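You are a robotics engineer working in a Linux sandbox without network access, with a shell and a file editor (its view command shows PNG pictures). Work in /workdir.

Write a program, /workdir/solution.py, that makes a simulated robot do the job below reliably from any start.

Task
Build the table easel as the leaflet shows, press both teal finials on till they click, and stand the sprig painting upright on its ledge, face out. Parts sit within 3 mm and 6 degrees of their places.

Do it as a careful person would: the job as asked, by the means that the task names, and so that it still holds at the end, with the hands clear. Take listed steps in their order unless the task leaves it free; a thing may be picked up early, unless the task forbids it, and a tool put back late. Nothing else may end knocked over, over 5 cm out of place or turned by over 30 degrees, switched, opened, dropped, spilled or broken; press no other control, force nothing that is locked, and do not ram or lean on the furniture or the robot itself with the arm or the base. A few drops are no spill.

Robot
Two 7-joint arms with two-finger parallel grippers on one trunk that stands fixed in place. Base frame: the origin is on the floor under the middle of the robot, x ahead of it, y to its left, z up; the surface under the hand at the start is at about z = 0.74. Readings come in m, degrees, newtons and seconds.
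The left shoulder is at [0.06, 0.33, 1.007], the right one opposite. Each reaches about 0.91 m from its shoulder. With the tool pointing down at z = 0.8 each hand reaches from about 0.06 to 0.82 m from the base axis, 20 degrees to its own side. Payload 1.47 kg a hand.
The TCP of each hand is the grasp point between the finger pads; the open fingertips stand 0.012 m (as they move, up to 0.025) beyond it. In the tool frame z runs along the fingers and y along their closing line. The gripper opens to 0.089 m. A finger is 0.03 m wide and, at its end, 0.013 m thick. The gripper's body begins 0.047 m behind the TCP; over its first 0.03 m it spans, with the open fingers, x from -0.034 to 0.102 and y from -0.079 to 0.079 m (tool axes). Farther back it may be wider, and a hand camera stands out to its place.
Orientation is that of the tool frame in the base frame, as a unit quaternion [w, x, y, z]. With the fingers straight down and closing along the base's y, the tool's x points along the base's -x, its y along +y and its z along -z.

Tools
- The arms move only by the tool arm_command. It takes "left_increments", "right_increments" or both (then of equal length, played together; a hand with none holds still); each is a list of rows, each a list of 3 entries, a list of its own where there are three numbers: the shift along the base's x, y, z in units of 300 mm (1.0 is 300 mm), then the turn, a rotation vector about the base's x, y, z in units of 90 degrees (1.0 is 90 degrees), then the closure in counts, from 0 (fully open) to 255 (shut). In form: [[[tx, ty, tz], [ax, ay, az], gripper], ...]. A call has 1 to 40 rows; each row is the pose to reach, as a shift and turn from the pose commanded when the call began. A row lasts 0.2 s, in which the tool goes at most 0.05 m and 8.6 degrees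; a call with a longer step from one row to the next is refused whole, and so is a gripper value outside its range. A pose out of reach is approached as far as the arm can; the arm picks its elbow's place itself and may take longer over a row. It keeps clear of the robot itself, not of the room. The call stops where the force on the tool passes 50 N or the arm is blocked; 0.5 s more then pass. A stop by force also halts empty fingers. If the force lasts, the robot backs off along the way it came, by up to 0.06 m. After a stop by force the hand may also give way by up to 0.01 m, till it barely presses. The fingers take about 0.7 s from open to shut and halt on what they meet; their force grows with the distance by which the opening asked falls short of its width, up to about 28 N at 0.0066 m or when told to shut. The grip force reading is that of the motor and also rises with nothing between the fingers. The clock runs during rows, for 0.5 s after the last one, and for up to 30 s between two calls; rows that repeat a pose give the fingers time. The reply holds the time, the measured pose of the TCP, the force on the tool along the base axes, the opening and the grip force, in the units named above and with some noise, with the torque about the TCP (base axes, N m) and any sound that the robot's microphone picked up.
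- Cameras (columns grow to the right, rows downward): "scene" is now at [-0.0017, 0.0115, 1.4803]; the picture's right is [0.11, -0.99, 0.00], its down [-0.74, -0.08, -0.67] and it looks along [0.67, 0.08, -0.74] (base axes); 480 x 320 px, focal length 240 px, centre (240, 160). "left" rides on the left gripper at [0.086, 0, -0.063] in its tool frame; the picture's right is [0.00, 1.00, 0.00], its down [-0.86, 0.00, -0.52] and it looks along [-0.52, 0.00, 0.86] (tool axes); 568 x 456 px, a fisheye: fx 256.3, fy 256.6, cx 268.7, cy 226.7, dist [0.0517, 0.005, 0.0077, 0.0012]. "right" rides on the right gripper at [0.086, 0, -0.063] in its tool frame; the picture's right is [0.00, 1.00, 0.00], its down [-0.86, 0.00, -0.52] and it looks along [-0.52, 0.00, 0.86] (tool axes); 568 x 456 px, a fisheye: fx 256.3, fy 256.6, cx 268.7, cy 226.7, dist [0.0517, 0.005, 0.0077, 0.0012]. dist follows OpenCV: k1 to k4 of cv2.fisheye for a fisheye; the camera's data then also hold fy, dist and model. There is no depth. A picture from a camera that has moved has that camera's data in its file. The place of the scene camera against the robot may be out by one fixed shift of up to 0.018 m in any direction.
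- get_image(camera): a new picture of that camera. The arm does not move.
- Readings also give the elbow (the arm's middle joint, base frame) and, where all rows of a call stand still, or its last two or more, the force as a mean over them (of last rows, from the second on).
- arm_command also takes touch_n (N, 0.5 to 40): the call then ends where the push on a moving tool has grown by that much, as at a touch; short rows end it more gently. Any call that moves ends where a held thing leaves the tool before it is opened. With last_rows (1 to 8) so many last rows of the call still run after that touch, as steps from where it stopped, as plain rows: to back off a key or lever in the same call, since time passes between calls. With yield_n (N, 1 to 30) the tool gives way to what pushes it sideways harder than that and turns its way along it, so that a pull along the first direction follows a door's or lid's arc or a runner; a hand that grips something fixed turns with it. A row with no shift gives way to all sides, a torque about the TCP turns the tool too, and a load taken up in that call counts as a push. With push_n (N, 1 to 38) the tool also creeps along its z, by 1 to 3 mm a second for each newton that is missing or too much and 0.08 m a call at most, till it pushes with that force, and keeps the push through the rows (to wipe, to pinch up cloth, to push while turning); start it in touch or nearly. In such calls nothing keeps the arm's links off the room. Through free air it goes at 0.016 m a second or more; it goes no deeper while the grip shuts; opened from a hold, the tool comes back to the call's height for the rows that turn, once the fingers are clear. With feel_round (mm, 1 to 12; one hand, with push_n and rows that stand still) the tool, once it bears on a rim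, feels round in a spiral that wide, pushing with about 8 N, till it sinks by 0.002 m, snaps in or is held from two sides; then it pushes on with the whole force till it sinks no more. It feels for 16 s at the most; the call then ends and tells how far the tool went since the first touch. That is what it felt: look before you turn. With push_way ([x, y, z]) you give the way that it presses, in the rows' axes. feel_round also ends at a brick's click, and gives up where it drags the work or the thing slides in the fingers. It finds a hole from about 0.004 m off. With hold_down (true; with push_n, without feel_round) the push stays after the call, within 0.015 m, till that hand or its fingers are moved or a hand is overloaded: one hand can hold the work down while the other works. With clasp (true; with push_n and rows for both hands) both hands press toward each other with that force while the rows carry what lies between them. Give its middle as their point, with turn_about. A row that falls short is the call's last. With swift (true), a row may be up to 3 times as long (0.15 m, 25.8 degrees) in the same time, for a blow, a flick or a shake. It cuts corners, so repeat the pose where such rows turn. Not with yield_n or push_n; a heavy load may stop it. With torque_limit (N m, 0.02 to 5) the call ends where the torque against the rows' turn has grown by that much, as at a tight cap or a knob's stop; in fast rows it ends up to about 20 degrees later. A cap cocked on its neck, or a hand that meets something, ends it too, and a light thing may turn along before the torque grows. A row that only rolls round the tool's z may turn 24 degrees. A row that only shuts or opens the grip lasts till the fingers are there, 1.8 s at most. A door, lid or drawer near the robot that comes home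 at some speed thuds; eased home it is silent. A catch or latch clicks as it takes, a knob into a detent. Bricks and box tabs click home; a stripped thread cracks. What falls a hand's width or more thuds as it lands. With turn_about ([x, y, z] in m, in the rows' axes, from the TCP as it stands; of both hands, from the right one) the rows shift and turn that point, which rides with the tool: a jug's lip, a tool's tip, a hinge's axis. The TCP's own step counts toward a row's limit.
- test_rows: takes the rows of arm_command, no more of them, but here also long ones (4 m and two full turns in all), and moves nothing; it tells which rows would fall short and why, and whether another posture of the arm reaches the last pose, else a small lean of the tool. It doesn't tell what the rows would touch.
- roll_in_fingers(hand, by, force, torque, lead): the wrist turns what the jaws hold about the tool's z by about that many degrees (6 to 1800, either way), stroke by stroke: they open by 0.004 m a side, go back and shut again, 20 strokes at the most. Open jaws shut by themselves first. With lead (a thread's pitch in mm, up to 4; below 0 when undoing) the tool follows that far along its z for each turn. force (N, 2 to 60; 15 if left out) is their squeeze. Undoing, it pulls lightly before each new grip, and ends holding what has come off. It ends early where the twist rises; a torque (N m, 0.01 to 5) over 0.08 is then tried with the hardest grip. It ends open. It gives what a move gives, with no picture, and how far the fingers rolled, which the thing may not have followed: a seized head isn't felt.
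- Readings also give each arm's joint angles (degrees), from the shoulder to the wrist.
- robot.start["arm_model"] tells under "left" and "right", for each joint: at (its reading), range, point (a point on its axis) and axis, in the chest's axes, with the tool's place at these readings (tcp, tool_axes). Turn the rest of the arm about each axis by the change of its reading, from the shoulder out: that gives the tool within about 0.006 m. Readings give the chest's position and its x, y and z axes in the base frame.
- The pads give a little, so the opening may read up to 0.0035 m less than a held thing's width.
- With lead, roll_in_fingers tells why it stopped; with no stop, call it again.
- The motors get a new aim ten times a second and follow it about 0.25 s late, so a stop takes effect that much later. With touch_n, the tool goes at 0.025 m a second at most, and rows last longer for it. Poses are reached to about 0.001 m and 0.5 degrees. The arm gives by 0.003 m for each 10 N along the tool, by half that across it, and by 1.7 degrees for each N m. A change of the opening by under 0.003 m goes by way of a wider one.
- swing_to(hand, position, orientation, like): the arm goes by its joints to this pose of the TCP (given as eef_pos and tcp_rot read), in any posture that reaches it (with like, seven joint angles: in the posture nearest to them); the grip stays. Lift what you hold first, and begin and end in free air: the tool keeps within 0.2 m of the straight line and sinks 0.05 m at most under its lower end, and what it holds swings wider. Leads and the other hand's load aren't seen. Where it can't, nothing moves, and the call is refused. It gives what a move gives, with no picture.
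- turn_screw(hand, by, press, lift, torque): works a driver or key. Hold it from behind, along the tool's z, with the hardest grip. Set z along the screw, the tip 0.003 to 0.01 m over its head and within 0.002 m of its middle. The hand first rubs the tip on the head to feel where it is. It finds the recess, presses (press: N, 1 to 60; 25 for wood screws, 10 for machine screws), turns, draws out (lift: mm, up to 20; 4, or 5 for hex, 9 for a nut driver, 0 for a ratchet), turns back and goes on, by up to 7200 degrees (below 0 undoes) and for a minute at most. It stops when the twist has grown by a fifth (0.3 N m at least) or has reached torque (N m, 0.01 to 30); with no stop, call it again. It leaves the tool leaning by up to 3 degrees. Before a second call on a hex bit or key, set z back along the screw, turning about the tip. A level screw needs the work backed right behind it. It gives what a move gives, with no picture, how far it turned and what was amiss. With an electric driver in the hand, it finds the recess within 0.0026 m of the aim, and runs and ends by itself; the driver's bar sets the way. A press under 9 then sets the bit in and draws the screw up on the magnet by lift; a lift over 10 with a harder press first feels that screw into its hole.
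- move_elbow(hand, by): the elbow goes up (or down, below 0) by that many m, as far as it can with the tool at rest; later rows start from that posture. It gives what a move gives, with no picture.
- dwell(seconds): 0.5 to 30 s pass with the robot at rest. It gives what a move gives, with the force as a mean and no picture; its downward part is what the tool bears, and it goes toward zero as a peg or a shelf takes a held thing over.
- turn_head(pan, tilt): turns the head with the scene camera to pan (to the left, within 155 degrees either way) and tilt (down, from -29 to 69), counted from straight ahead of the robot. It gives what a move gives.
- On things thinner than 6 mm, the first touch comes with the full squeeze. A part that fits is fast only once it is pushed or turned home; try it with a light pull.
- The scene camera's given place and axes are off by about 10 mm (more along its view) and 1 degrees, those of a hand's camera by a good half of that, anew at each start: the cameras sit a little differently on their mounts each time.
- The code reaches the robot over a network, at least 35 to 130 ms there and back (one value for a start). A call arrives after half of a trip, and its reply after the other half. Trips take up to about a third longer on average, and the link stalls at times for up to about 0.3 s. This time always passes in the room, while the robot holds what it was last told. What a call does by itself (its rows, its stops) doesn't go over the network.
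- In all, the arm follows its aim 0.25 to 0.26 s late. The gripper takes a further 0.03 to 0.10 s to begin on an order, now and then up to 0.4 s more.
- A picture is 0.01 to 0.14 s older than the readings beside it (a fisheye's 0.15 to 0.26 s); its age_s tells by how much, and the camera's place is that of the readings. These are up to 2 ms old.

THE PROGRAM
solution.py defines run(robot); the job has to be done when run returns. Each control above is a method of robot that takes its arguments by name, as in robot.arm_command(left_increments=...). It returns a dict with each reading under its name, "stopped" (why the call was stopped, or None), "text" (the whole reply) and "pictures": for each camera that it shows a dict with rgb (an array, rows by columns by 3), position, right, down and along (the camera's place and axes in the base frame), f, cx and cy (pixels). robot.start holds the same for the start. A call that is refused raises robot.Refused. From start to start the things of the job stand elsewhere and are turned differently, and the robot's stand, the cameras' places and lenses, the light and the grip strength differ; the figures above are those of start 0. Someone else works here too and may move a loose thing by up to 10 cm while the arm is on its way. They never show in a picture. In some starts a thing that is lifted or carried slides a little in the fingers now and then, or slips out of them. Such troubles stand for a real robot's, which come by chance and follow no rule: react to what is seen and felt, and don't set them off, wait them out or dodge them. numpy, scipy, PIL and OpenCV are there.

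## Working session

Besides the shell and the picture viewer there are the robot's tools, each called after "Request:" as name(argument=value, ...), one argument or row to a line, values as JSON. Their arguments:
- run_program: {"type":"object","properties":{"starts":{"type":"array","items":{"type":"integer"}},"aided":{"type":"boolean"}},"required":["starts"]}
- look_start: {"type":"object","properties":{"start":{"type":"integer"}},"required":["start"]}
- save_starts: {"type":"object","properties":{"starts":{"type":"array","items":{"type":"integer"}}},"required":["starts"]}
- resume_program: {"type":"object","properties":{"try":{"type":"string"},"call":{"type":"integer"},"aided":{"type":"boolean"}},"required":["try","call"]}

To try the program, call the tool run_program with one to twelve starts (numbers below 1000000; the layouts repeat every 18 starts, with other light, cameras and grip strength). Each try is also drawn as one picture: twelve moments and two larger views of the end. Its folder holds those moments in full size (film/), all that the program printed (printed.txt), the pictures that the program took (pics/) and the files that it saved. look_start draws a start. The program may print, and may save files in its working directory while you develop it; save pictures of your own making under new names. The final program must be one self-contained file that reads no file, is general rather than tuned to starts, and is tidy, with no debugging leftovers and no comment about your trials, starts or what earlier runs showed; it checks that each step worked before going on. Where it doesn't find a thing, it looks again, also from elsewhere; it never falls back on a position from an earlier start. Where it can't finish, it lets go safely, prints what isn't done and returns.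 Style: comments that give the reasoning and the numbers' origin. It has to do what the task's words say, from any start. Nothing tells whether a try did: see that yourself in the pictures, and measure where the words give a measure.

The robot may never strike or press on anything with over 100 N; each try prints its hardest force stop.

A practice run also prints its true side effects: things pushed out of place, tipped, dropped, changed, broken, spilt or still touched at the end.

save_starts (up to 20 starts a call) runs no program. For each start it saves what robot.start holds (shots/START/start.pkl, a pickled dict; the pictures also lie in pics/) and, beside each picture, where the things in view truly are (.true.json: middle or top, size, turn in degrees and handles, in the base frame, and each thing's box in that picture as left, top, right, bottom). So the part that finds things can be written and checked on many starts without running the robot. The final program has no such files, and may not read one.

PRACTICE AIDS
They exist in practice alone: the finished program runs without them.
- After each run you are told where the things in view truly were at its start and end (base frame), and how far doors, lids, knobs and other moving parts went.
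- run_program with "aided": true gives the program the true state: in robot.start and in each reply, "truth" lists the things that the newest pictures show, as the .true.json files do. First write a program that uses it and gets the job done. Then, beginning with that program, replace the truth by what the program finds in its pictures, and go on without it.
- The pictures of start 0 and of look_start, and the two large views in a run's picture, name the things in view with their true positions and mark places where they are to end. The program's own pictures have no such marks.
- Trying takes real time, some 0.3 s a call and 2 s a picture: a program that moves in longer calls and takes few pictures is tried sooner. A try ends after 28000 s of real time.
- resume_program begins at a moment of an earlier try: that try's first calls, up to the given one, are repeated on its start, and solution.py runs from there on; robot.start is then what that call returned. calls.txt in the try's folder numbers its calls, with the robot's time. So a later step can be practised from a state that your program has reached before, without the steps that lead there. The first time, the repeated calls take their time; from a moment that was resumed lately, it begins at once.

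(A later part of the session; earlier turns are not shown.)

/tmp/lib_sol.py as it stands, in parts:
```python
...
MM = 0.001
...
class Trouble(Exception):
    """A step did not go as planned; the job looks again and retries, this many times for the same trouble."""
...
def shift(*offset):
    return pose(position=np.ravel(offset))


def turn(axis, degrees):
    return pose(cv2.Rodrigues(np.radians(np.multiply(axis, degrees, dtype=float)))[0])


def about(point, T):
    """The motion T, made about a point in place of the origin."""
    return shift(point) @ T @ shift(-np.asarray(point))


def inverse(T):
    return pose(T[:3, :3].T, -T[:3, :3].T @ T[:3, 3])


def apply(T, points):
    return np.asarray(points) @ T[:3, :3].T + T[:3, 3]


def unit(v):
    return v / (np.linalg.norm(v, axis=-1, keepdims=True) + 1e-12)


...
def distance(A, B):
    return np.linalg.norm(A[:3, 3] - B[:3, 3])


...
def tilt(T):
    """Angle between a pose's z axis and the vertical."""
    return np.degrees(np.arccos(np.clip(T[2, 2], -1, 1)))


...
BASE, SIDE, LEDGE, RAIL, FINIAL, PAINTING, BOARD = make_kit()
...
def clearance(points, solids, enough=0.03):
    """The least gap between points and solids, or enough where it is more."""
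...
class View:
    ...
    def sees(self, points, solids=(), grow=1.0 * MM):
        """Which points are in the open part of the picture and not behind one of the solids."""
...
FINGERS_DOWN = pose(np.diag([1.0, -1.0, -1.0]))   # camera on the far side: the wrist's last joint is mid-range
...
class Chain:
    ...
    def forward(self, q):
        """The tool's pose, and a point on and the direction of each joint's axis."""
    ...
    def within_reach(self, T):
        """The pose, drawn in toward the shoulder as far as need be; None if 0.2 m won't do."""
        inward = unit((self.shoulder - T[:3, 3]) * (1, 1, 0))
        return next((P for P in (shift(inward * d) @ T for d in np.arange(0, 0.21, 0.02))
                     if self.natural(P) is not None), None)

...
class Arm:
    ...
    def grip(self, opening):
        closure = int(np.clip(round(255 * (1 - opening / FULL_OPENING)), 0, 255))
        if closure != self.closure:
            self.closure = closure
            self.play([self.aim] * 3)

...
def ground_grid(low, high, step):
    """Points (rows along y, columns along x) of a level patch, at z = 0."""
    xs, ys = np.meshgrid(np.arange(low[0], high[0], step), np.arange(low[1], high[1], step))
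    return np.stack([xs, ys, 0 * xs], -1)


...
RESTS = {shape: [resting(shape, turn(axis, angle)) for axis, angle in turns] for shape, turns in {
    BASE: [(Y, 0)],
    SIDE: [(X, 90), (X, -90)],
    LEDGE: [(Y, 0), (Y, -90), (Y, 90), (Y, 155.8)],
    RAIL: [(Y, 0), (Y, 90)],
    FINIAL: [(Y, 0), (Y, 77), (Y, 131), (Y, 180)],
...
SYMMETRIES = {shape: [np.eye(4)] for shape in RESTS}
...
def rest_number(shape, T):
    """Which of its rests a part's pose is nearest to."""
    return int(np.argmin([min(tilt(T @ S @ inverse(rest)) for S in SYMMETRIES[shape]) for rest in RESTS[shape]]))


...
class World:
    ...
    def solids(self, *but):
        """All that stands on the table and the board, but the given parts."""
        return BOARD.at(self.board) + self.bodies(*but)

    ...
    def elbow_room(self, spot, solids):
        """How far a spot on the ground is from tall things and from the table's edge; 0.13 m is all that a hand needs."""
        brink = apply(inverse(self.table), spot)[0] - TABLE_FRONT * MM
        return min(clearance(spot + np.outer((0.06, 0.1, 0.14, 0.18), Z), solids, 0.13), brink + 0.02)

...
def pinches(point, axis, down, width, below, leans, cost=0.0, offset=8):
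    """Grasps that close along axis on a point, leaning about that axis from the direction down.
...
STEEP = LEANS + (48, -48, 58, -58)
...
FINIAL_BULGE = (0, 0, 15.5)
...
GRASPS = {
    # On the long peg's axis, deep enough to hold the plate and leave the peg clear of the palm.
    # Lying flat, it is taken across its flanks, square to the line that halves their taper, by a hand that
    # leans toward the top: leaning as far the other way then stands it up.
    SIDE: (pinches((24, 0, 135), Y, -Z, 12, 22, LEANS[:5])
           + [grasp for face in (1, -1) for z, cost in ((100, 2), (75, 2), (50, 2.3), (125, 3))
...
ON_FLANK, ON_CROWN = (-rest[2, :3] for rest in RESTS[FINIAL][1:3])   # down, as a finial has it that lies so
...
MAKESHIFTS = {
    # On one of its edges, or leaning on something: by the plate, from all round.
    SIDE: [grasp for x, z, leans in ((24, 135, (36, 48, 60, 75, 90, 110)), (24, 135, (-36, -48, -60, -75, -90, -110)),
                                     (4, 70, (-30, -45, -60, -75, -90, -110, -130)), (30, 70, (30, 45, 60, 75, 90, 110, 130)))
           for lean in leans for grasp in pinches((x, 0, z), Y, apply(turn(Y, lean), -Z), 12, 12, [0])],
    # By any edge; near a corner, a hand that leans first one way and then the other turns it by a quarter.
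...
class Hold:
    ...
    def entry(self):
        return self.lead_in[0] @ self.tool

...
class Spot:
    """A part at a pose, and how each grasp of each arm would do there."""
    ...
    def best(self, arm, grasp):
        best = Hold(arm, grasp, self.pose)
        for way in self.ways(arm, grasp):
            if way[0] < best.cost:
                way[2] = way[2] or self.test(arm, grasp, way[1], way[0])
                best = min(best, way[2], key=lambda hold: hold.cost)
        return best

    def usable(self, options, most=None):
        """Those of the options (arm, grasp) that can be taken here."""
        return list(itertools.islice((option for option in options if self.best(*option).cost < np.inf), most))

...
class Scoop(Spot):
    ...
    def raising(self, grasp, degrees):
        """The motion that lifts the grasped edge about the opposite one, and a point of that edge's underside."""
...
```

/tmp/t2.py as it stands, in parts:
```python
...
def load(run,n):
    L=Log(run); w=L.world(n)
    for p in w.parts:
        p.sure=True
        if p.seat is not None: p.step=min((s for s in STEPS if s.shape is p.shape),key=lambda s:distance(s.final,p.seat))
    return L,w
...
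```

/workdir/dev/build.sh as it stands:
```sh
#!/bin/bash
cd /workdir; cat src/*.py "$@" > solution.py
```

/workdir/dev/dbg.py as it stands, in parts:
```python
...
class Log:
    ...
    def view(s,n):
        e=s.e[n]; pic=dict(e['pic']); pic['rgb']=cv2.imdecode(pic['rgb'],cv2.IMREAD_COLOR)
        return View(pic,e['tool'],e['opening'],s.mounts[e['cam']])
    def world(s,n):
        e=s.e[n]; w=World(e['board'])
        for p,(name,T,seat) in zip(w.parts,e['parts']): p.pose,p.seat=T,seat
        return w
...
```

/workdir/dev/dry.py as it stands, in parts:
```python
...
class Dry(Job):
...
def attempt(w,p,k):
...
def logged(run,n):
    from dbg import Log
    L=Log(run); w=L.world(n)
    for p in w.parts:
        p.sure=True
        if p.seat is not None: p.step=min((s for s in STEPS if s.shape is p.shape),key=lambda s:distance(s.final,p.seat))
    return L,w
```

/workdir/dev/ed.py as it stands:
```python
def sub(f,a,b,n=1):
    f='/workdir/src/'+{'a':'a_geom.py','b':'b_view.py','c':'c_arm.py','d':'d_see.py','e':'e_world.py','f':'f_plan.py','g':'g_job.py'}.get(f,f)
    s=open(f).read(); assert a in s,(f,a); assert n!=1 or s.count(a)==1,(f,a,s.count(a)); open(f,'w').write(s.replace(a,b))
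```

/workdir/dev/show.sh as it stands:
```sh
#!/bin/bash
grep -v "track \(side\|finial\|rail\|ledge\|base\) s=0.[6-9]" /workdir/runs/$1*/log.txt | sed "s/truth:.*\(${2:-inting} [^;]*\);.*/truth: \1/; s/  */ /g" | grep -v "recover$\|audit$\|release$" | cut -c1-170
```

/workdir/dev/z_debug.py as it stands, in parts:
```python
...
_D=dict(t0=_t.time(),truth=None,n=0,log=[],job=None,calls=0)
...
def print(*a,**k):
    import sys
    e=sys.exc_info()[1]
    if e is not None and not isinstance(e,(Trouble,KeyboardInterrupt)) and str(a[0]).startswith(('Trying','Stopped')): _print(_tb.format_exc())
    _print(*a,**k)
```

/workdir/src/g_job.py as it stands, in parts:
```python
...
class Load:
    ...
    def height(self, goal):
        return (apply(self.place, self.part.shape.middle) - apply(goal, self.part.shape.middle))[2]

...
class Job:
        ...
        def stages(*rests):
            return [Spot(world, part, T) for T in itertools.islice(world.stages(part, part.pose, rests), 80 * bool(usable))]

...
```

```bash
cd /workdir; dev/show.sh 047_start64 inial | sed -n '/INJECT/,$p' | cut -c1-210 | head -90
```

```text
[689s c161 p48] INJECT drop of finial at row 7/10 [462.3 103.2 873. ]
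[692s c162 p48] heard: thud
Trying again: injected drop.
[729s c172 p51] truth: inial [ 527. -254. 757.] y178 t0
[730s c172 p51] find
[766s c182 p54] search 
 finial [390.9 114.4 747.7] tilt 77 err [-0.2 -0.1 -0.7] yaw 6.2
[789s c186 p56] confirm finial True 0.84 0.65 0.61 0.86 0.57 0.60 0.70 0.65 0.41 0.55 0.56 0.59 0.58 0.62 0.62 0.68 0.67 0.57 tilt 77 head 13 err [ 0. -0.2 -0.7] yaw 6.3
[789s c186 p56] STEP left finial
[790s c186 p56] regrasp
[801s c186 p56] pick finial left at [421.3 126.8 775.2] lean 23 roll -37 grasp [-20.2 0. 37.6] open 41 cost 2.0
Trying again: the fingers missed the finial.
[859s c202 p61] truth: inial [ 527. -254. 757.] y178 t0
[861s c202 p61] find
[888s c208 p64] search 
 finial [393.7 103.4 747.6] tilt 77 err [-0.3 0.1 -0.8] yaw 5.4
[912s c212 p66] confirm finial True 0.85 0.67 0.60 0.86 0.85 0.54 0.64 0.65 0.43 0.52 0.67 0.59 0.58 0.58 0.64 0.68 0.65 0.64 tilt 77 head 37 err [-0.1 -0.2 -0.8] yaw 5.9
[912s c212 p66] STEP left finial
[912s c212 p66] regrasp
[920s c212 p66] pick finial left at [416.5 126.6 775.1] lean 23 roll -61 grasp [20.2 0. 37.6] open 31 cost 1.5
Trying again: the fingers missed the finial.
[971s c228 p71] truth: inial [ 527. -254. 757.] y178 t0
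[972s c228 p71] find
[998s c234 p74] search 
 finial [396.4 99.8 747.7] tilt 77 err [-0.1 0.7 -0.7] yaw -0.4
[1021s c238 p76] confirm finial True 0.85 0.65 0.60 0.86 0.85 0.55 0.64 0.52 0.44 0.51 0.65 0.50 0.58 0.57 0.64 0.65 0.65 0.64 tilt 77 head 32 err [-0.1 0.6 -0.7] yaw 0.4
[1021s c238 p76] STEP left finial
[1021s c238 p76] regrasp
[1025s c238 p76] pick finial right at [420.8 121.2 775.2] lean 23 roll 25 grasp [-20.2 0. 37.6] open 41 cost 1.1
Trying again: the fingers missed the finial.
[1100s c258 p81] truth: inial [ 527. -254. 757.] y178 t0
[1101s c258 p81] find
[1136s c266 p84] search 
 finial [398. 94. 747.9] tilt 77 err [-0.3 -0.4 -0.5] yaw -5.7
[1162s c270 p86] confirm finial True 0.85 0.66 0.59 0.86 0.85 0.63 0.66 0.62 0.39 0.55 0.64 0.61 0.58 0.57 0.61 0.63 0.64 0.63 tilt 77 head 30 err [-0.1 -0.4 -0.5] yaw -5
[1162s c270 p86] STEP left finial
[1162s c270 p86] regrasp
[1167s c270 p86] pick finial right at [423.4 114.8 775.4] lean 23 roll 26 grasp [20.2 0. 37.6] open 41 cost 1.0
Trying again: the fingers missed the finial.
[1240s c289 p91] truth: inial [ 527. -254. 757.] y178 t0
[1241s c289 p91] find
[1282s c297 p94] search 
 finial [397.8 93.3 747.9] tilt 77 err [ 0.6 -0.2 -0.5] yaw -6.8
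[1313s c301 p96] confirm finial True 0.87 0.66 0.62 0.87 0.51 0.65 0.63 0.66 0.66 0.56 0.56 0.56 0.58 0.61 0.64 0.64 0.63 0.58 tilt 77 head 29 err [ 0.5 -0. -0.5] yaw -7.
[1313s c301 p96] STEP left finial
[1313s c301 p96] regrasp
[1323s c301 p96] pick finial left at [423.4 113.7 775.4] lean 23 roll -54 grasp [-20.2 0. 37.6] open 41 cost 1.0
Trying again: the fingers missed the finial.
[1389s c320 p101] truth: inial [ 527. -254. 757.] y178 t0
[1390s c320 p101] find
[1418s c326 p104] search 
 finial [399.1 87.5 747.5] tilt 77 err [ 0.4 -0.2 -0.9] yaw -6.1
[1442s c330 p106] confirm finial True 0.85 0.66 0.59 0.86 0.85 0.60 0.62 0.62 0.44 0.57 0.66 0.63 0.56 0.57 0.57 0.62 0.64 0.62 tilt 77 head 34 err [ 0.4 0.1 -0.9] yaw -5
[1442s c330 p106] STEP left finial
[1442s c330 p106] regrasp
[1445s c330 p106] pick finial left at [422.8 110.3 775. ] lean 23 roll -60 grasp [20.2 0. 37.6] open 31 cost 1.5
Stopped: the fingers missed the finial.
Not done: left finial, right finial, painting.
[1476s c342 p108] end, clock 1109.3
```

```bash
cd /workdir && cat > /tmp/e3.py <<'E'
import sys; sys.path.insert(0,'/workdir/dev')
from ed import sub
sub('f','''             + pinches(FINIAL_BULGE, Y, Z, 23, 5.5, STEEP, 1) + pinches(FINIAL_BULGE, Y, -Z, 23, 10, STEEP[7:])
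             + pinches(FINIAL_BULGE, Y, ON_FLANK, 23, 4, STEEP, 2)   # shallow enough to clear the ledge's lip
             + pinches(FINIAL_BULGE, Y, -Z, 23, 4, STEEP[3:], 1)
''','''             + pinches(FINIAL_BULGE, Y, Z, 23, 5.5, STEEP, 1, 11) + pinches(FINIAL_BULGE, Y, -Z, 23, 10, STEEP[7:])
             + [grasp for down in (ON_FLANK, -Z)   # with the pads' very corner: that clears the ledge's lip
                for grasp in pinches(FINIAL_BULGE, Y, down, 23, 4.5, STEEP[:1] + STEEP[3:], 2, 11.8)]
''')
sub('f','''        self.pose, self.width, self.cost = T, width, cost
''','''        self.pose, self.width, self.cost = T, width, cost
        self.kind = tuple(np.abs(T[:3, 3]).round(3))   # the same for its mirror images
''')
sub('f','''        return grasp.cost + 0.8 * start.failures[arm, grasp]
''','''        return grasp.cost + 0.8 * start.failures[arm, grasp] if start.failures[grasp.kind] < 2 else np.inf
''')
sub('g','''                arm.grip(hold.opening)
                raise Trouble(f"the fingers missed''','''                arm.grip(hold.opening)
                part.failures[hold.grasp.kind] += 1
                raise Trouble(f"the fingers missed''')
sub('e','''        self.failures = collections.Counter()   # for each arm and grasp, how often that led to trouble''',
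'''        self.failures = collections.Counter()   # troubles for each arm and grasp; misses for each kind of grasp''')
E
python3 /tmp/e3.py && cat > /tmp/u7.py <<'E'
import sys; sys.path.insert(0,'/workdir/dev')
from dry import *
for g in (GRASPS[FINIAL]+MAKESHIFTS[FINIAL])[::2]:
    p=apply(inverse(g.pose),np.array(FINIAL_BULGE)*MM)*1000; print(f'({p[0]:.0f},{25.2-p[2]:.1f})',end=' ')
print()
for n in (57,97):
    L,w=logged('047_start64',n); p=[p for p in w.parts if p.shape is FINIAL and p.pose is not None and tilt(p.pose)>10][0]
    st=Spot(w,p,p.pose); j=Dry(w)
    for g in MAKESHIFTS[FINIAL][-10:]: print([round(st.best(a,g).cost,1) for a in j.arms],end=' ')
    t0=time.time(); print(attempt(w,p,4),time.time()-t0)
E
python3 /tmp/u7.py; for s in 62 63 65; do echo; dev/show.sh 047_start$s inial | sed -n '/left finial/,$p' | grep -v "truth\|track\|search\|heard\|find$" | cut -c1-150; done
```

```text
(0,10.0) (-3,7.7) (3,7.7) (-6,7.1) (6,7.1) (-8,7.3) (8,7.3) (0,7.5) (-3,5.2) (3,5.2) (-6,4.4) (6,4.4) (-0,9.5) (-3,7.2) (3,7.2) (-6,6.6) (6,6.6) (-8,6.7) (8,6.7) (-8,6.4) (8,6.4) (-8,6.7) (8,6.7) (0,8.0) (-4,5.8) (4,5.8) (-7,5.3) (7,5.3) (-9,5.5) (9,5.5) (-9,5.3) (9,5.3) (-9,5.5) (9,5.5) (0,5.5) (-4,3.4) (4,3.4) (-9,3.3) (9,3.3) (-11,3.9) (11,3.9) (-11,3.8) (11,3.8) (-11,4.0) (11,4.0) (-8,7.2) (8,7.2) (-8,7.7) (8,7.7) (0,4.5) (-9,2.5) (9,2.5) (-12,3.2) (12,3.2) (-12,3.2) (12,3.2) (-12,3.4) (12,3.4) (0,4.5) (-9,2.5) (9,2.5) (-12,3.2) (12,3.2) (-12,3.2) (12,3.2) (-12,3.4) (12,3.4) (0,3.5) (-4,0.7) (4,0.7) (-8,0.0) (8,0.0) (-8,-2.1) (8,-2.1) (0,4.0) (-1,3.4) (-3,3.2) (-5,4.0) (-6,5.6) 
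[inf, inf] [inf, inf] [inf, inf] [inf, inf] [inf, inf] [inf, inf] [inf, inf] [inf, inf] [inf, inf] [inf, inf] ('ok', ['pick0', 'put0', 'pick25', 'put52', 'pick0', 'put0']) 19.581916570663452
[inf, inf] [inf, inf] [inf, inf] [inf, inf] [inf, inf] [inf, inf] [inf, inf] [inf, inf] [inf, inf] [inf, inf] ('ok', ['pick12', 'put12', 'pick25', 'put52', 'pick0', 'put0']) 20.515051126480103

[598s c154 p44] STEP left finial
[601s c154 p44] pick finial right at [317.5 104.3 772.5] lean 0 roll 10 grasp [ 0. 0. 33.2] open 41 cost 0.0
[616s c157 p45] confirm finial True 0.88 0.62 0.59 0.54 0.60 0.58 0.35 0.63 0.63 0.25 0.47 0.65 0.50 0.39 0.36 0.56 0.55 0.23 tilt 0 head -72 err [-0.
[627s c161 p46] gripped w=22.8 dq=[-36. 6. 37. -1. -27. 4. 19.]
[631s c162 p46] INJECT drop of finial at row 4/7 [334.6 129.1 827.2]
Trying again: injected drop.
 finial [343.8 133.4 745.5] tilt 0 err [-0.2 -0.6 -0. ] yaw 45.1
[721s c184 p54] confirm finial True 0.81 0.60 0.60 0.60 0.62 0.51 0.67 0.66 0.52 0.49 0.44 0.49 0.53 0.60 0.58 0.57 0.60 0.44 tilt 0 head -145 err [ 0
[721s c184 p54] STEP left finial
[725s c184 p54] pick finial right at [344. 133.8 776.2] lean 0 roll -127 grasp [ 0. 0. 30.7] open 41 cost 0.6
[754s c193 p56] gripped w=22.5 dq=[-16. 1. 17. -0. -13. 1. 9.]
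[784s c204 p58] press
[793s c208 p59] STEP right finial
[803s c208 p59] pick finial right at [ 430.9 -175.8 776. ] lean 0 roll -4 grasp [ 0. 0. 30.7] open 41 cost 0.0
[821s c210 p60] confirm finial True 0.88 0.56 0.59 0.57 0.56 0.52 0.67 0.66 0.58 0.60 0.65 0.62 0.53 0.51 0.52 0.54 0.53 0.65 tilt 0 head 83 err [-0.1
[831s c214 p61] gripped w=22.0 dq=[ 5. 0. -5. -0. 2. 0. -1.]
[834s c215 p61] INJECT drop of finial at row 14/17 [456.5 -5. 967.2]
Trying again: injected drop.
 finial LOST
 finial [457. -6. 745.5] tilt 0 err [-0. -1. -0.] yaw 7.0
[1041s c270 p83] confirm finial True 0.86 0.59 0.59 0.62 0.62 0.66 0.59 0.63 0.63 0.58 0.45 0.55 0.62 0.53 0.55 0.61 0.60 0.60 tilt 0 head -71 err [-0
[1041s c270 p83] STEP right finial
[1068s c270 p83] pick finial left at [456.8 -8.9 780.2] lean 36 roll 45 grasp [-4.1 0. 34.7] open 41 cost 2.6
[1134s c279 p85] gripped w=22.6 dq=[-27. 9. 42. -3. -28. 13. 15.]
[1162s c287 p87] press
[1170s c291 p88] STEP painting
[1171s c291 p88] pick painting right at [ 567.1 -180.2 858.4] lean 0 roll -74 grasp [ 0. 0. 109.2] open 30 cost 0.1
[1194s c299 p90] gripped w=11.9 dq=[-27. 2. 29. -0. -13. 1. 9.]
[1222s c307 p92] feel 5N -> True short by [ 0.1 -1.5 7.4] F=[-0.1 -1.1 0.5] 
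[1222s c307 p92] tip_back
[1233s c310 p92] feel 5N -> False short by [ 0.5 -0.5 -1.1] F=[-0.3 0.6 0. ] 
The easel is built and the painting stands on it.
[1298s c323 p96] end, clock 930.9

[477s c112 p34] STEP left finial
[480s c112 p34] pick finial right at [352.9 70.1 769.7] lean 0 roll 35 grasp [ 0. 0. 30.7] open 41 cost 0.0
[500s c116 p35] confirm finial True 0.76 0.64 0.69 0.68 0.66 0.67 0.67 0.69 0.69 0.64 0.66 0.70 0.60 0.56 0.55 0.55 0.57 0.60 tilt 0 head 35 err [-0.2
[511s c121 p36] gripped w=22.3 dq=[-35. 5. 35. -1. -27. 3. 19.]
[515s c122 p36] INJECT drop of finial at row 8/11 [417.7 204.3 860.9]
Trying again: injected drop.
 finial [423.8 221.4 745.4] tilt 0 err [-0.2 0.4 -0.1] yaw 61.0
[609s c145 p44] confirm finial True 0.85 0.60 0.56 0.57 0.57 0.57 0.57 0.62 0.63 0.62 0.46 0.51 0.55 0.59 0.60 0.62 0.59 0.56 tilt 0 head -41 err [-0.
[609s c145 p44] STEP left finial
[611s c145 p44] pick finial left at [423.5 221.3 776.1] lean 0 roll 24 grasp [ 0. 0. 30.7] open 41 cost 0.0
[631s c152 p46] gripped w=22.5 dq=[-7. 0. 6. -0. -1. 0. 1.]
[658s c161 p48] press
[666s c165 p49] STEP right finial
[671s c165 p49] pick finial right at [ 613.3 -157.7 775.7] lean 0 roll -22 grasp [ 0. 0. 30.7] open 41 cost 0.0
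[687s c169 p50] confirm finial True 0.88 0.54 0.59 0.59 0.36 0.40 0.63 0.65 0.59 0.54 0.60 0.61 0.57 0.36 0.45 0.48 0.52 0.53 tilt 0 head 56 err [-0.2
[698s c174 p51] gripped w=22.8 dq=[-11. 1. 12. -0. -10. 1. 7.]
[700s c175 p51] INJECT drop of finial at row 9/12 [ 532.4 -118.9 931.4]
Trying again: injected drop.
 finial [ 519.3 -110.7 745.4] tilt 0 err [ 0.3 0.3 -0.1] yaw -17.6
[791s c196 p59] confirm finial True 0.88 0.68 0.69 0.72 0.63 0.48 0.57 0.63 0.61 0.59 0.49 0.56 0.54 0.56 0.61 0.64 0.48 0.63 tilt 0 head -95 err [ 0.
[791s c196 p59] STEP right finial
[827s c196 p59] pick finial left at [ 519.2 -111.1 778.6] lean 12 roll 36 grasp [ 0.5 0. 33.3] open 41 cost 1.9
[888s c204 p61] gripped w=22.7 dq=[-23. 8. 43. -2. -37. 9. 16.]
[915s c212 p63] press
[922s c216 p64] STEP painting
[924s c216 p64] pick painting right at [ 616.8 -280.1 859.1] lean 0 roll -85 grasp [ 0. 0. 109.2] open 30 cost 0.1
[947s c226 p66] gripped w=11.9 dq=[-6. 0. 6. -0. -3. 0. 2.]
[972s c232 p68] feel 5N -> True short by [-0.2 -0.3 8.6] F=[-0.5 0.2 0.6] 
[972s c232 p68] tip_back
[980s c235 p68] feel 5N -> False short by [-0.2 0.5 0.3] F=[-0.7 0.2 1.1] 
The easel is built and the painting stands on it.
[1027s c247 p72] end, clock 727.3

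[510s c115 p34] STEP left finial
[513s c115 p34] pick finial left at [410.2 338.3 776. ] lean 0 roll 88 grasp [ 0. 0. 30.7] open 41 cost 0.1
[534s c118 p35] confirm finial True 0.85 0.57 0.52 0.62 0.64 0.64 0.56 0.48 0.62 0.59 0.49 0.45 0.48 0.46 0.60 0.64 0.64 0.63 tilt 0 head -22 err [-0.
[547s c124 p36] gripped w=22.4 dq=[ 0. -0. -0. 0. -0. 0. -0.]
[549s c125 p36] INJECT drop of finial at row 9/12 [443.3 238.7 931.5]
Trying again: injected drop.
 finial [477.6 249.9 745.3] tilt 0 err [ 0.6 -0.1 -0.2] yaw 11.7
[639s c146 p44] confirm finial True 0.68 0.85 0.68 0.52 0.66 0.66 0.61 0.67 0.57 0.59 0.35 0.58 0.51 0.54 0.57 0.58 0.48 0.46 tilt 180 head 52 err [ 0
[639s c146 p44] STEP left finial
[640s c146 p44] regrasp
[646s c146 p44] pick finial left at [480.8 241.3 772.6] lean 1 roll 56 grasp [-9.3 0. -4.2] open 41 cost 0.1
[674s c156 p46] gripped w=22.8 dq=[-16. 1. 15. -0. -7. 0. 5.]
[676s c157 p46] set_down
[702s c166 p48] feel 5N -> True short by [ 0.9 -0.7 9.5] F=[-1.9 -0.1 0.3] 
[707s c169 p48] STEP left finial
[717s c169 p48] pick finial right at [548.2 -96.2 776. ] lean 0 roll -82 grasp [ 0. 0. 30.7] open 41 cost 1.6
[743s c174 p49] confirm finial True 0.87 0.62 0.72 0.60 0.62 0.61 0.61 0.47 0.63 0.72 0.38 0.53 0.67 0.36 0.59 0.57 0.56 0.44 tilt 0 head 51 err [ 0.5
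[752s c178 p50] gripped w=22.8 dq=[-14. 1. 14. -0. -11. 0. 7.]
[757s c179 p50] INJECT drop of finial at row 13/16 [583.5 72.8 940.9]
Trying again: injected drop.
 finial [567.5 90.8 745.2] tilt 0 err [-0.5 -0.2 -0.3] yaw 66.6
[861s c203 p58] confirm finial True 0.87 0.67 0.60 0.65 0.63 0.62 0.58 0.47 0.69 0.67 0.65 0.65 0.65 0.57 0.56 0.60 0.66 0.59 tilt 0 head 85 err [-0.2
[861s c203 p58] STEP left finial
[865s c203 p58] pick finial right at [567.8 90.9 775.9] lean 0 roll -1 grasp [ 0. 0. 30.7] open 41 cost 0.0
[892s c211 p60] gripped w=23.0 dq=[-19. 4. 29. -1. -27. 4. 14.]
[922s c218 p62] press
[931s c222 p63] STEP right finial
[931s c222 p63] regrasp
[934s c222 p63] pick finial left at [487.5 459.7 774.3] lean 4 roll 17 grasp [-18.7 0. 8.1] open 41 cost 0.2
[951s c226 p64] confirm finial True 0.82 0.60 0.65 0.68 0.45 0.44 0.25 0.44 0.64 0.45 0.34 0.82 0.49 0.52 0.49 0.36 0.44 0.82 tilt 131 head 174 err [-
[961s c230 p65] gripped w=22.8 dq=[ 6. 0. -5. -0. 3. 0. -2.]
[964s c231 p65] set_down
[984s c240 p67] feel 5N -> True short by [-1.1 -0.1 10.1] F=[-0.5 1.2 0. ] 
[988s c243 p67] STEP right finial
[988s c243 p67] regrasp
[990s c243 p67] pick finial left at [491.3 459.6 776.3] lean 25 roll 17 grasp [-16.4 0. 28.9] open 41 cost 1.0
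[1009s c247 p68] confirm finial True 0.89 0.57 0.51 0.75 0.49 0.56 0.56 0.57 0.61 0.64 0.56 0.55 0.60 0.50 0.57 0.56 0.66 0.49 tilt 77 head -7 err [-0
[1019s c251 p69] gripped w=23.1 dq=[-8. 0. 9. -0. -5. 1. 3.]
[1021s c252 p69] set_down
[1038s c258 p71] feel 5N -> True short by [-0.1 0.8 10.4] F=[ 0.2 -0.4 0.4] 
[1042s c261 p71] STEP right finial
[1053s c261 p71] pick finial left at [478. 459.6 775.9] lean 0 roll 2 grasp [ 0. 0. 30.7] open 41 cost 0.0
[1068s c263 p72] confirm finial True 0.85 0.60 0.67 0.66 0.60 0.64 0.63 0.64 0.67 0.61 0.36 0.66 0.54 0.40 0.53 0.46 0.48 0.61 tilt 0 head 92 err [-0.
[1080s c269 p73] gripped w=22.9 dq=[-41. 4. 40. -1. -22. 2. 16.]
[1128s c280 p75] press
[1138s c284 p76] STEP painting
[1139s c284 p76] pick painting right at [ 566.5 -180.4 858.7] lean 0 roll -74 grasp [ 0. 0. 109.2] open 30 cost 0.1
[1168s c294 p78] gripped w=11.9 dq=[-21. 1. 22. -0. -10. 1. 7.]
[1195s c301 p80] feel 5N -> True short by [-0.1 0. 10.6] F=[ 0.5 0.5 -0.6] 
[1195s c301 p80] tip_back
[1204s c304 p80] feel 5N -> False short by [ 0.3 -0.5 0.4] F=[1.1 0.2 0.7] 
The easel is built and the painting stands on it.
[1264s c318 p84] end, clock 888.3
```

```bash
cd /workdir && awk 'length>120 {print FILENAME": "FNR": "length}' src/*.py | wc -l; awk 'length>120 {print FILENAME":"FNR": "$0}' src/*.py; cat src/*.py > /tmp/all.py; python3 -m pyflakes /tmp/all.py 2>&1 | head; python3 - <<'E'
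import ast,re,collections
s=open('/tmp/all.py').read(); t=ast.parse(s)
names=[n.name for n in ast.walk(t) if isinstance(n,(ast.FunctionDef,ast.ClassDef))]+[x.id for n in t.body if isinstance(n,ast.Assign) for tt in n.targets for x in ast.walk(tt) if isinstance(x,ast.Name)]
names+=[n.attr for n in ast.walk(t) if isinstance(n,ast.Attribute) and isinstance(n.ctx,ast.Store)]
print([n for n in set(names) if len(re.findall(r'\b'+n+r'\b',s))<2])
E
```

```text
22
src/d_see.py:228:         steps = np.vstack([steps, steps[random.integers(len(steps), size=900)] + random.normal(size=(900, 6)) * scatter])
src/d_see.py:347:     """Long straight edges of a picture, over the table and beside the known edge points, as pairs of points on a plane."""
src/d_see.py:349:     plane = ground_grid(view.eye - 0.35, view.eye + 0.35, step) + table.high[2] * Z   # on it, straight edges are straight
src/e_world.py:4:     """A step of the leaflet: a kind of part, where on the base it is set, and from how far (mm) over that it engages."""
src/e_world.py:53: FLIPS = [about((0.5 * MM, 0, 51 * MM), turn(X, roll) @ turn(Z, half)) for roll in (0, 90, -90, 180) for half in (0, 180)]
src/e_world.py:156:         """The shape to look for, and what else stands about: unless bare, the base goes with all that is built on it."""
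src/e_world.py:209:         """How far a spot on the ground is from tall things and from the table's edge; 0.13 m is all that a hand needs."""
src/e_world.py:214:         """Poses at which a part could be put down for a while, in its block or in one of the rests; handy ones first."""
src/e_world.py:225:         for spot in sorted(spots, key=lambda spot: 0.25 * np.linalg.norm(spot - middle) - self.elbow_room(spot, solids)):
src/e_world.py:275:             return np.inf if barred else 1 + 400 * (0.015 - room), clearance(column + offset, ridden) < 0, inside < 0.023
src/e_world.py:306:             if part.pose is not None and part.seat is None and part not in but and distance(view.pose, part.pose) < 0.33:
src/e_world.py:379:             weight = view.sees(spots, self.solids(self.painting)) * np.maximum(unit(spots - view.eye) @ T[:3, 0] - 0.2, 0)
src/e_world.py:385:         """The painting's pose, turned as its picture shows. If only its plain back shows, it has likely fallen forward."""
src/f_plan.py:60:                                      (4, 70, (-30, -45, -60, -75, -90, -110, -130)), (30, 70, (30, 45, 60, 75, 90, 110, 130)))
src/f_plan.py:200:         lead_in = [shift(apply(self.raising(grasp, degrees)[0], near) - apply(T @ inverse(self.pose), near) + slack * up)
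src/f_plan.py:203:         if entry.cost < np.inf and entry.opening > opening - MM and clearance(apply(T, PAINTING.skin), self.solids) > -MM:
src/g_job.py:134:             T = arm.chain.within_reach(self.world.board @ shift(x + offset[0], s * (y + offset[1]), 0.255) @ turn(X, s * roll)
src/g_job.py:173:             # 40 mm to the camera's far side of the TCP, a thing is in the middle of the picture and clear of the fingers.
src/g_job.py:263:             far, frame = (1.5, 0.5, 9, 0.7, 0.7, 0.7), frame @ turn(Y, np.degrees(np.arctan2(-frame[2, 0], -frame[2, 2])))
src/g_job.py:327:         arm.travel(shift(0, 0, -np.clip(load.height(self.world.base.pose @ step.final), 0, 0.01)) @ arm.aim, step=2 * MM)
src/g_job.py:373:         if min(tilt(give.part_pose @ S @ inverse(rest)) for S in SYMMETRIES[shape] for rest in RESTS[shape]) < 5 or in_block:
src/g_job.py:458:             return [Spot(world, part, T) for T in itertools.islice(world.stages(part, part.pose, rests), 80 * bool(usable))]
python3.13: No module named pyflakes
['run']
```

```bash
cd /workdir && cat > /tmp/e4.py <<'E'
import sys; sys.path.insert(0,'/workdir/dev')
from ed import sub
sub('d','''        steps = np.vstack([steps, steps[random.integers(len(steps), size=900)] + random.normal(size=(900, 6)) * scatter])
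''','''        cloud = steps[random.integers(len(steps), size=900)] + random.normal(size=(900, 6)) * scatter
        steps = np.vstack([steps, cloud])
''')
sub('d','''    """Long straight edges of a picture, over the table and beside the known edge points, as pairs of points on a plane."""
    step = 1.2 * MM
    plane = ground_grid(view.eye - 0.35, view.eye + 0.35, step) + table.high[2] * Z   # on it, straight edges are straight
''','''    """Long straight edges of a picture, over the table and beside the known edge points.

    Each is a pair of points on the table's plane, where the fisheye's bent lines are straight again.
    """
    step = 1.2 * MM
    plane = ground_grid(view.eye - 0.35, view.eye + 0.35, step) + table.high[2] * Z
''')
sub('e','''"""A step of the leaflet: a kind of part, where on the base it is set, and from how far (mm) over that it engages."""''','''"""A step of the leaflet: a kind of part, its place on the base, and how far (mm) over that it engages."""''')
sub('e','''FLIPS = [about((0.5 * MM, 0, 51 * MM), turn(X, roll) @ turn(Z, half)) for roll in (0, 90, -90, 180) for half in (0, 180)]''','''FLIPS = [about((0.5 * MM, 0, 51 * MM), turn(X, roll) @ turn(Z, half))
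         for roll in (0, 90, -90, 180) for half in (0, 180)]''')
sub('e','''"""The shape to look for, and what else stands about: unless bare, the base goes with all that is built on it."""''','''"""The shape to look for, and what else stands about. Unless bare, the base goes with what is built on it."""''')
sub('e','''"""How far a spot on the ground is from tall things and from the table's edge; 0.13 m is all that a hand needs."""''','''"""How far a spot on the ground is from tall things and the table's edge; a hand needs 0.13 m at most."""''')
sub('e','''"""Poses at which a part could be put down for a while, in its block or in one of the rests; handy ones first."""''','''"""Poses at which a part could be put down for a while, in its block or in a rest; handy ones first."""''')
sub('e','''        for spot in sorted(spots, key=lambda spot: 0.25 * np.linalg.norm(spot - middle) - self.elbow_room(spot, solids)):
''','''        costs = [0.25 * np.linalg.norm(spot - middle) - self.elbow_room(spot, solids) for spot in spots]
        for spot in spots[np.argsort(costs)]:
''')
sub('e','''            return np.inf if barred else 1 + 400 * (0.015 - room), clearance(column + offset, ridden) < 0, inside < 0.023
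''','''            effort = np.inf if barred else 1 + 400 * (0.015 - room)
            return effort, clearance(column + offset, ridden) < 0, inside < 0.023
''')
sub('e','''            if part.pose is not None and part.seat is None and part not in but and distance(view.pose, part.pose) < 0.33:
''','''            loose = part.pose is not None and part.seat is None
            if loose and part not in but and distance(view.pose, part.pose) < 0.33:
''')
sub('e','''            weight = view.sees(spots, self.solids(self.painting)) * np.maximum(unit(spots - view.eye) @ T[:3, 0] - 0.2, 0)
''','''            squarely = np.maximum(unit(spots - view.eye) @ T[:3, 0] - 0.2, 0)
            weight = view.sees(spots, self.solids(self.painting)) * squarely
''')
sub('e','''"""The painting's pose, turned as its picture shows. If only its plain back shows, it has likely fallen forward."""''','''"""The painting's pose, turned as its picture shows. If only its back shows, it has likely fallen forward."""''')
sub('f','''    SIDE: [grasp for x, z, leans in ((24, 135, (36, 48, 60, 75, 90, 110)), (24, 135, (-36, -48, -60, -75, -90, -110)),
                                     (4, 70, (-30, -45, -60, -75, -90, -110, -130)), (30, 70, (30, 45, 60, 75, 90, 110, 130)))
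''','''    SIDE: [grasp for x, z, leans in ((24, 135, (36, 48, 60, 75, 90, 110, -36, -48, -60, -75, -90, -110)),
                                     (4, 70, (-30, -45, -60, -75, -90, -110, -130)),
                                     (30, 70, (30, 45, 60, 75, 90, 110, 130)))
''')
sub('f','''        lead_in = [shift(apply(self.raising(grasp, degrees)[0], near) - apply(T @ inverse(self.pose), near) + slack * up)
''','''        raised = apply(T @ inverse(self.pose), near)
        lead_in = [shift(apply(self.raising(grasp, degrees)[0], near) - raised + slack * up)
''')
sub('f','''        if entry.cost < np.inf and entry.opening > opening - MM and clearance(apply(T, PAINTING.skin), self.solids) > -MM:
''','''        enters = entry.cost < np.inf and entry.opening > opening - MM
        if enters and clearance(apply(T, PAINTING.skin), self.solids) > -MM:
''')
sub('g','''            T = arm.chain.within_reach(self.world.board @ shift(x + offset[0], s * (y + offset[1]), 0.255) @ turn(X, s * roll)
                                       @ turn(Y, pitch) @ turn(Z, s * yaw) @ FINGERS_DOWN)
''','''            place = self.world.board @ shift(x + offset[0], s * (y + offset[1]), 0.255)
            T = arm.chain.within_reach(place @ turn(X, s * roll) @ turn(Y, pitch) @ turn(Z, s * yaw) @ FINGERS_DOWN)
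''')
sub('g','''# 40 mm to the camera's far side of the TCP, a thing is in the middle of the picture and clear of the fingers.''','''# A thing 40 mm to the camera's far side of the TCP is amid the picture and clear of the fingers.''')
sub('g','''            far, frame = (1.5, 0.5, 9, 0.7, 0.7, 0.7), frame @ turn(Y, np.degrees(np.arctan2(-frame[2, 0], -frame[2, 2])))
''','''            far = (1.5, 0.5, 9, 0.7, 0.7, 0.7)
            frame = frame @ turn(Y, np.degrees(np.arctan2(-frame[2, 0], -frame[2, 2])))
''')
sub('g','''        load, arm = self.load, self.load.arm
        for force in (8, 14, 20):''','''        load, arm, home = self.load, self.load.arm, self.world.base.pose @ step.final
        for force in (8, 14, 20):''')
sub('g','''-np.clip(load.height(self.world.base.pose @ step.final), 0, 0.01)''','''-np.clip(load.height(home), 0, 0.01)''')
sub('g','''        if min(tilt(give.part_pose @ S @ inverse(rest)) for S in SYMMETRIES[shape] for rest in RESTS[shape]) < 5 or in_block:
''','''        if in_block or min(tilts_from_rests(shape, give.part_pose)) < 5:
''')
sub('e','''def rest_number(shape, T):
    """Which of its rests a part's pose is nearest to."""
    return int(np.argmin([min(tilt(T @ S @ inverse(rest)) for S in SYMMETRIES[shape]) for rest in RESTS[shape]]))
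''','''def tilts_from_rests(shape, T):
    """By how much a part's pose is tilted against each of its rests."""
    return [min(tilt(T @ S @ inverse(rest)) for S in SYMMETRIES[shape]) for rest in RESTS[shape]]
''')
sub('g','start.usable(every), rest_number(shape, part.pose)','start.usable(every), np.argmin(tilts_from_rests(shape, part.pose))')
E
python3 /tmp/e4.py; echo "def rest_number(shape,T): return int(np.argmin(tilts_from_rests(shape,T)))" >> dev/data.py; awk 'length>120 {print FILENAME":"FNR": "$0}' src/*.py; grep -n "rest_number" src/*; cat > /tmp/cfg.py <<'E'
_D['cap']=2500
_D['drops']=dict(side=0.25,ledge=0.45,rail=0.4,finial=0.25,painting=0.35)
E
dev/build.sh dev/z_debug.py /tmp/cfg.py && python3 /tmp/u7.py | tail -2
```

```text
src/g_job.py:459:             return [Spot(world, part, T) for T in itertools.islice(world.stages(part, part.pose, rests), 80 * bool(usable))]
[inf, inf] [inf, inf] [inf, inf] [inf, inf] [inf, inf] [inf, inf] [inf, inf] [inf, inf] [inf, inf] [inf, inf] ('ok', ['pick0', 'put0', 'pick25', 'put52', 'pick0', 'put0']) 24.994995832443237
[inf, inf] [inf, inf] [inf, inf] [inf, inf] [inf, inf] [inf, inf] [inf, inf] [inf, inf] [inf, inf] [inf, inf] ('ok', ['pick12', 'put12', 'pick25', 'put52', 'pick0', 'put0']) 22.869983196258545
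```

```bash
cd /workdir && cat > /tmp/e5.py <<'E'
import sys; sys.path.insert(0,'/workdir/dev')
from ed import sub
sub('g','''            return [Spot(world, part, T) for T in itertools.islice(world.stages(part, part.pose, rests), 80 * bool(usable))]
''','''            poses = itertools.islice(world.stages(part, part.pose, rests), 80) if usable else []
            return [Spot(world, part, T) for T in poses]
''')
E
python3 /tmp/e5.py; dev/build.sh dev/z_debug.py /tmp/cfg.py && python3 /tmp/u7.py | tail -1
```

```text
[inf, inf] [inf, inf] [inf, inf] [inf, inf] [inf, inf] [inf, inf] [inf, inf] [inf, inf] [inf, inf] [inf, inf] ('ok', ['pick12', 'put12', 'pick25', 'put52', 'pick0', 'put0']) 24.59117889404297
```

Request:
run_program(
  starts=[66,67,68,69,70,71],
  aided=true,
)

```text
start 66: the program ran to its end; ended at 707 s after 269 calls; force stops 0; side effects: none; picture: runs/048_start66/film.png
truly, at the start (base frame, m): easel side middle [0.481, 0.24, 0.841], turned -90.0 degrees; easel side middle [0.482, -0.14, 0.841], turned -90.0 degrees; easel ledge middle [0.671, 0.363, 0.756], turned 90.0 degrees; easel top rail middle [0.618, -0.012, 0.752], turned 75.0 degrees; sprig painting middle [0.617, -0.23, 0.801], turned -90.0 degrees; teal finial middle [0.54, 0.363, 0.757], turned 145.0 degrees; teal finial middle [0.37, -0.277, 0.751], turned -127.0 degrees; easel base middle [0.482, 0.05, 0.755], turned -90.0 degrees; blue project board middle [0.542, 0.05, 0.754], turned -90.0 degrees
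truly, at the end (base frame, m): easel side middle [0.482, 0.092, 0.843], turned -90.0 degrees; easel side middle [0.482, 0.008, 0.843], turned -90.0 degrees; easel ledge middle [0.45, 0.051, 0.796], turned -90.0 degrees; easel top rail middle [0.507, 0.05, 0.92], turned 90.0 degrees; sprig painting middle [0.468, 0.051, 0.848], turned -90.0 degrees; teal finial middle [0.507, 0.092, 0.938], turned 45.0 degrees; teal finial middle [0.507, 0.008, 0.938], turned -81.0 degrees; red t-shirt middle [0.512, -0.7, 0.742]
INJECT drop of rail at row 11/14
Trying again: injected drop.
INJECT drop of finial at row 3/6
Trying again: injected drop.
The easel is built and the painting stands on it.
end, clock

start 67: the program ran to its end; ended at 1028 s after 310 calls; force stops 0; side effects: none; picture: runs/048_start67/film.png
truly, at the start (base frame, m): easel side middle [0.481, 0.29, 0.841], turned -90.0 degrees; easel side middle [0.482, -0.09, 0.841], turned -90.0 degrees; easel ledge middle [0.587, 0.325, 0.756], turned -65.0 degrees; easel top rail middle [0.535, -0.186, 0.752], turned 110.0 degrees; sprig painting middle [0.617, -0.18, 0.801], turned -90.0 degrees; teal finial middle [0.466, 0.405, 0.757], turned 45.0 degrees; teal finial middle [0.578, 0.089, 0.757], turned -10.0 degrees; easel base middle [0.482, 0.1, 0.755], turned -90.0 degrees; blue project board middle [0.542, 0.1, 0.754], turned -90.0 degrees
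truly, at the end (base frame, m): easel side middle [0.482, 0.142, 0.843], turned -90.0 degrees; easel side middle [0.481, 0.058, 0.843], turned -90.0 degrees; easel ledge middle [0.183, 0.118, 0.053], turned -68.0 degrees; easel top rail middle [0.535, -0.186, 0.752], turned 110.0 degrees; sprig painting middle [0.617, -0.18, 0.801], turned -90.0 degrees; teal finial middle [0.466, 0.405, 0.757], turned 45.0 degrees; teal finial middle [0.578, 0.089, 0.757], turned -10.0 degrees; red t-shirt middle [0.512, -0.65, 0.742]
INJECT drop of ledge at row 19/22
Trying again: injected drop.
Trying again: the ledge cannot be found.
Stopped: the ledge cannot be found.
Not done: ledge, rail, left finial, right finial, painting.
end, clock

start 68: the program ran to its end; ended at 1923 s after 597 calls; force stops 0; side effects: none; picture: runs/048_start68/film.png
truly, at the start (base frame, m): easel side middle [0.581, 0.19, 0.841], turned -90.0 degrees; easel side middle [0.582, -0.19, 0.841], turned -90.0 degrees; easel ledge middle [0.726, 0.285, 0.756], turned -9.0 degrees; easel top rail middle [0.748, 0.137, 0.752], turned 77.0 degrees; sprig painting middle [0.717, -0.28, 0.801], turned -90.0 degrees; teal finial middle [0.612, 0.23, 0.757], turned -22.0 degrees; teal finial middle [0.45, -0.3, 0.751], turned -33.0 degrees; easel base middle [0.582, 0.0, 0.755], turned -90.0 degrees; blue project board middle [0.642, 0.0, 0.754], turned -90.0 degrees
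truly, at the end (base frame, m): easel side middle [0.575, -0.045, 0.843], turned -88.0 degrees; easel side middle [0.579, -0.128, 0.843], turned -87.0 degrees; easel ledge middle [0.545, -0.088, 0.796], turned -87.0 degrees; easel top rail middle [0.601, -0.086, 0.92], turned 93.0 degrees; sprig painting middle [0.717, -0.28, 0.801], turned -90.0 degrees; teal finial middle [0.718, 0.001, 0.757], turned -17.0 degrees; teal finial middle [0.45, -0.3, 0.751], turned -33.0 degrees; easel base middle [0.577, -0.086, 0.755], turned -88.0 degrees; blue project board middle [0.642, 0.0, 0.754], turned -90.0 degrees
INJECT drop of side at row 10/13
Trying again: injected drop.
Trying again: the part slipped out.
INJECT drop of side at row 11/14
Trying again: injected drop.
Trying again: the side slipped out.
INJECT drop of ledge at row 26/29
Trying again: injected drop.
Trying again: the part slipped out.
Trying again: the part slipped out.
INJECT drop of rail at row 12/15
Trying again: injected drop.
Trying again: the part slipped out.
Trying again: the finial had to be pushed.
Trying again: the finial had to be pushed.
Trying again: the finial does not lie as it was seen before.
end, clock

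start 69: the program ran to its end; ended at 667 s after 256 calls; force stops 0; side effects: none; picture: runs/048_start69/film.png
truly, at the start (base frame, m): easel side middle [0.482, 0.34, 0.841], turned -90.0 degrees; easel side middle [0.482, -0.04, 0.841], turned -90.0 degrees; easel ledge middle [0.643, 0.441, 0.756], turned 118.0 degrees; easel top rail middle [0.598, 0.042, 0.752], turned 89.0 degrees; sprig painting middle [0.617, -0.13, 0.801], turned -90.0 degrees; teal finial middle [0.602, 0.32, 0.757], turned 96.0 degrees; teal finial middle [0.417, 0.026, 0.757], turned 68.0 degrees; easel base middle [0.482, 0.15, 0.755], turned -90.0 degrees; blue project board middle [0.542, 0.15, 0.754], turned -90.0 degrees; table easel leaflet middle [0.812, 0.15, 0.873], turned -90.0 degrees
truly, at the end (base frame, m): easel side middle [0.481, 0.192, 0.843], turned -90.0 degrees; easel side middle [0.481, 0.108, 0.843], turned -90.0 degrees; easel ledge middle [0.449, 0.149, 0.796], turned -90.0 degrees; easel top rail middle [0.506, 0.15, 0.92], turned 90.0 degrees; sprig painting middle [0.467, 0.15, 0.848], turned -90.0 degrees; teal finial middle [0.506, 0.192, 0.938], turned 6.0 degrees; teal finial middle [0.506, 0.108, 0.938], turned 72.0 degrees; red t-shirt middle [0.512, -0.6, 0.742]
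Trying again: the ledge is gone.
INJECT drop of painting at row 7/10
Trying again: injected drop.
The easel is built and the painting stands on it.
end, clock

start 70: the program ran to its end; ended at 1105 s after 376 calls; force stops 0; side effects: none; picture: runs/048_start70/film.png
truly, at the start (base frame, m): easel side middle [0.532, 0.19, 0.841], turned -90.0 degrees; easel side middle [0.532, -0.19, 0.841], turned -90.0 degrees; easel ledge middle [0.592, 0.35, 0.756], turned -45.0 degrees; easel top rail middle [0.678, 0.032, 0.752], turned 74.0 degrees; sprig painting middle [0.667, -0.28, 0.801], turned -90.0 degrees; teal finial middle [0.473, 0.347, 0.757], turned 106.0 degrees; teal finial middle [0.476, -0.116, 0.757], turned -62.0 degrees; easel base middle [0.532, 0.0, 0.755], turned -90.0 degrees; blue project board middle [0.592, 0.0, 0.754], turned -90.0 degrees
truly, at the end (base frame, m): easel side middle [0.532, 0.042, 0.843], turned -90.0 degrees; easel side middle [0.532, -0.043, 0.843], turned -90.0 degrees; easel ledge middle [0.5, 0.0, 0.797], turned -90.0 degrees; easel top rail middle [0.556, -0.001, 0.92], turned 90.0 degrees; sprig painting middle [0.667, -0.28, 0.801], turned -90.0 degrees; teal finial middle [0.557, 0.042, 0.938], turned 12.0 degrees; teal finial middle [0.682, -0.112, 0.757], turned -160.0 degrees
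Trying again: the part slipped out.
Trying again: the part slipped out.
INJECT drop of finial at row 5/8
Trying again: injected drop.
Trying again: the part slipped out.
Trying again: the part slipped out.
Trying again: the part slipped out.
Stopped: the part slipped out.
Not done: right finial, painting.
end, clock

start 71: the program ran to its end; ended at 1808 s after 650 calls; force stops 0; side effects: te side1 was dropped, not set down; picture: runs/048_start71/film.png
truly, at the start (base frame, m): easel side middle [0.531, 0.34, 0.841], turned -90.0 degrees; easel side middle [0.532, -0.04, 0.841], turned -90.0 degrees; easel ledge middle [0.623, 0.445, 0.756], turned 117.0 degrees; easel top rail middle [0.72, 0.148, 0.752], turned 104.0 degrees; sprig painting middle [0.667, -0.13, 0.801], turned -90.0 degrees; teal finial middle [0.418, 0.201, 0.751], turned 124.0 degrees; teal finial middle [0.589, -0.107, 0.757], turned 2.0 degrees; easel base middle [0.532, 0.15, 0.755], turned -90.0 degrees; blue project board middle [0.592, 0.15, 0.754], turned -90.0 degrees
truly, at the end (base frame, m): easel side middle [0.532, 0.192, 0.843], turned -90.0 degrees; easel side middle [0.532, 0.108, 0.843], turned -90.0 degrees; easel ledge middle [0.5, 0.15, 0.796], turned -90.0 degrees; easel top rail middle [0.557, 0.15, 0.92], turned 90.0 degrees; sprig painting middle [0.519, 0.153, 0.848], turned -90.0 degrees; teal finial middle [0.556, 0.192, 0.938], turned 156.0 degrees; teal finial middle [0.556, 0.108, 0.938], turned 87.0 degrees; easel base middle [0.532, 0.15, 0.755], turned -90.0 degrees; blue project board middle [0.592, 0.15, 0.754], turned -90.0 degrees; table easel leaflet middle [0.862, 0.15, 0.873], turned -90.0 degrees; red t-shirt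 middle [0.562, -0.6, 0.742]
INJECT drop of side at row 5/8
Trying again: injected drop.
Trying again: the side cannot be made out in the fingers.
Trying again: the part slipped out.
Trying again: the side does not go into its place.
Trying again: the side is gone.
INJECT drop of ledge at row 9/12
Trying again: the robot refused: row 1 steps farther than a row can; nothing moved.
Trying again: the part slipped out.
INJECT drop of rail at row 16/19
Trying again: injected drop.
INJECT drop of finial at row 8/11
Trying again: injected drop.
INJECT drop of finial at row 13/16
Trying again: injected drop.
INJECT drop of painting at row 19/22
Trying again: injected drop.
end, clock
```

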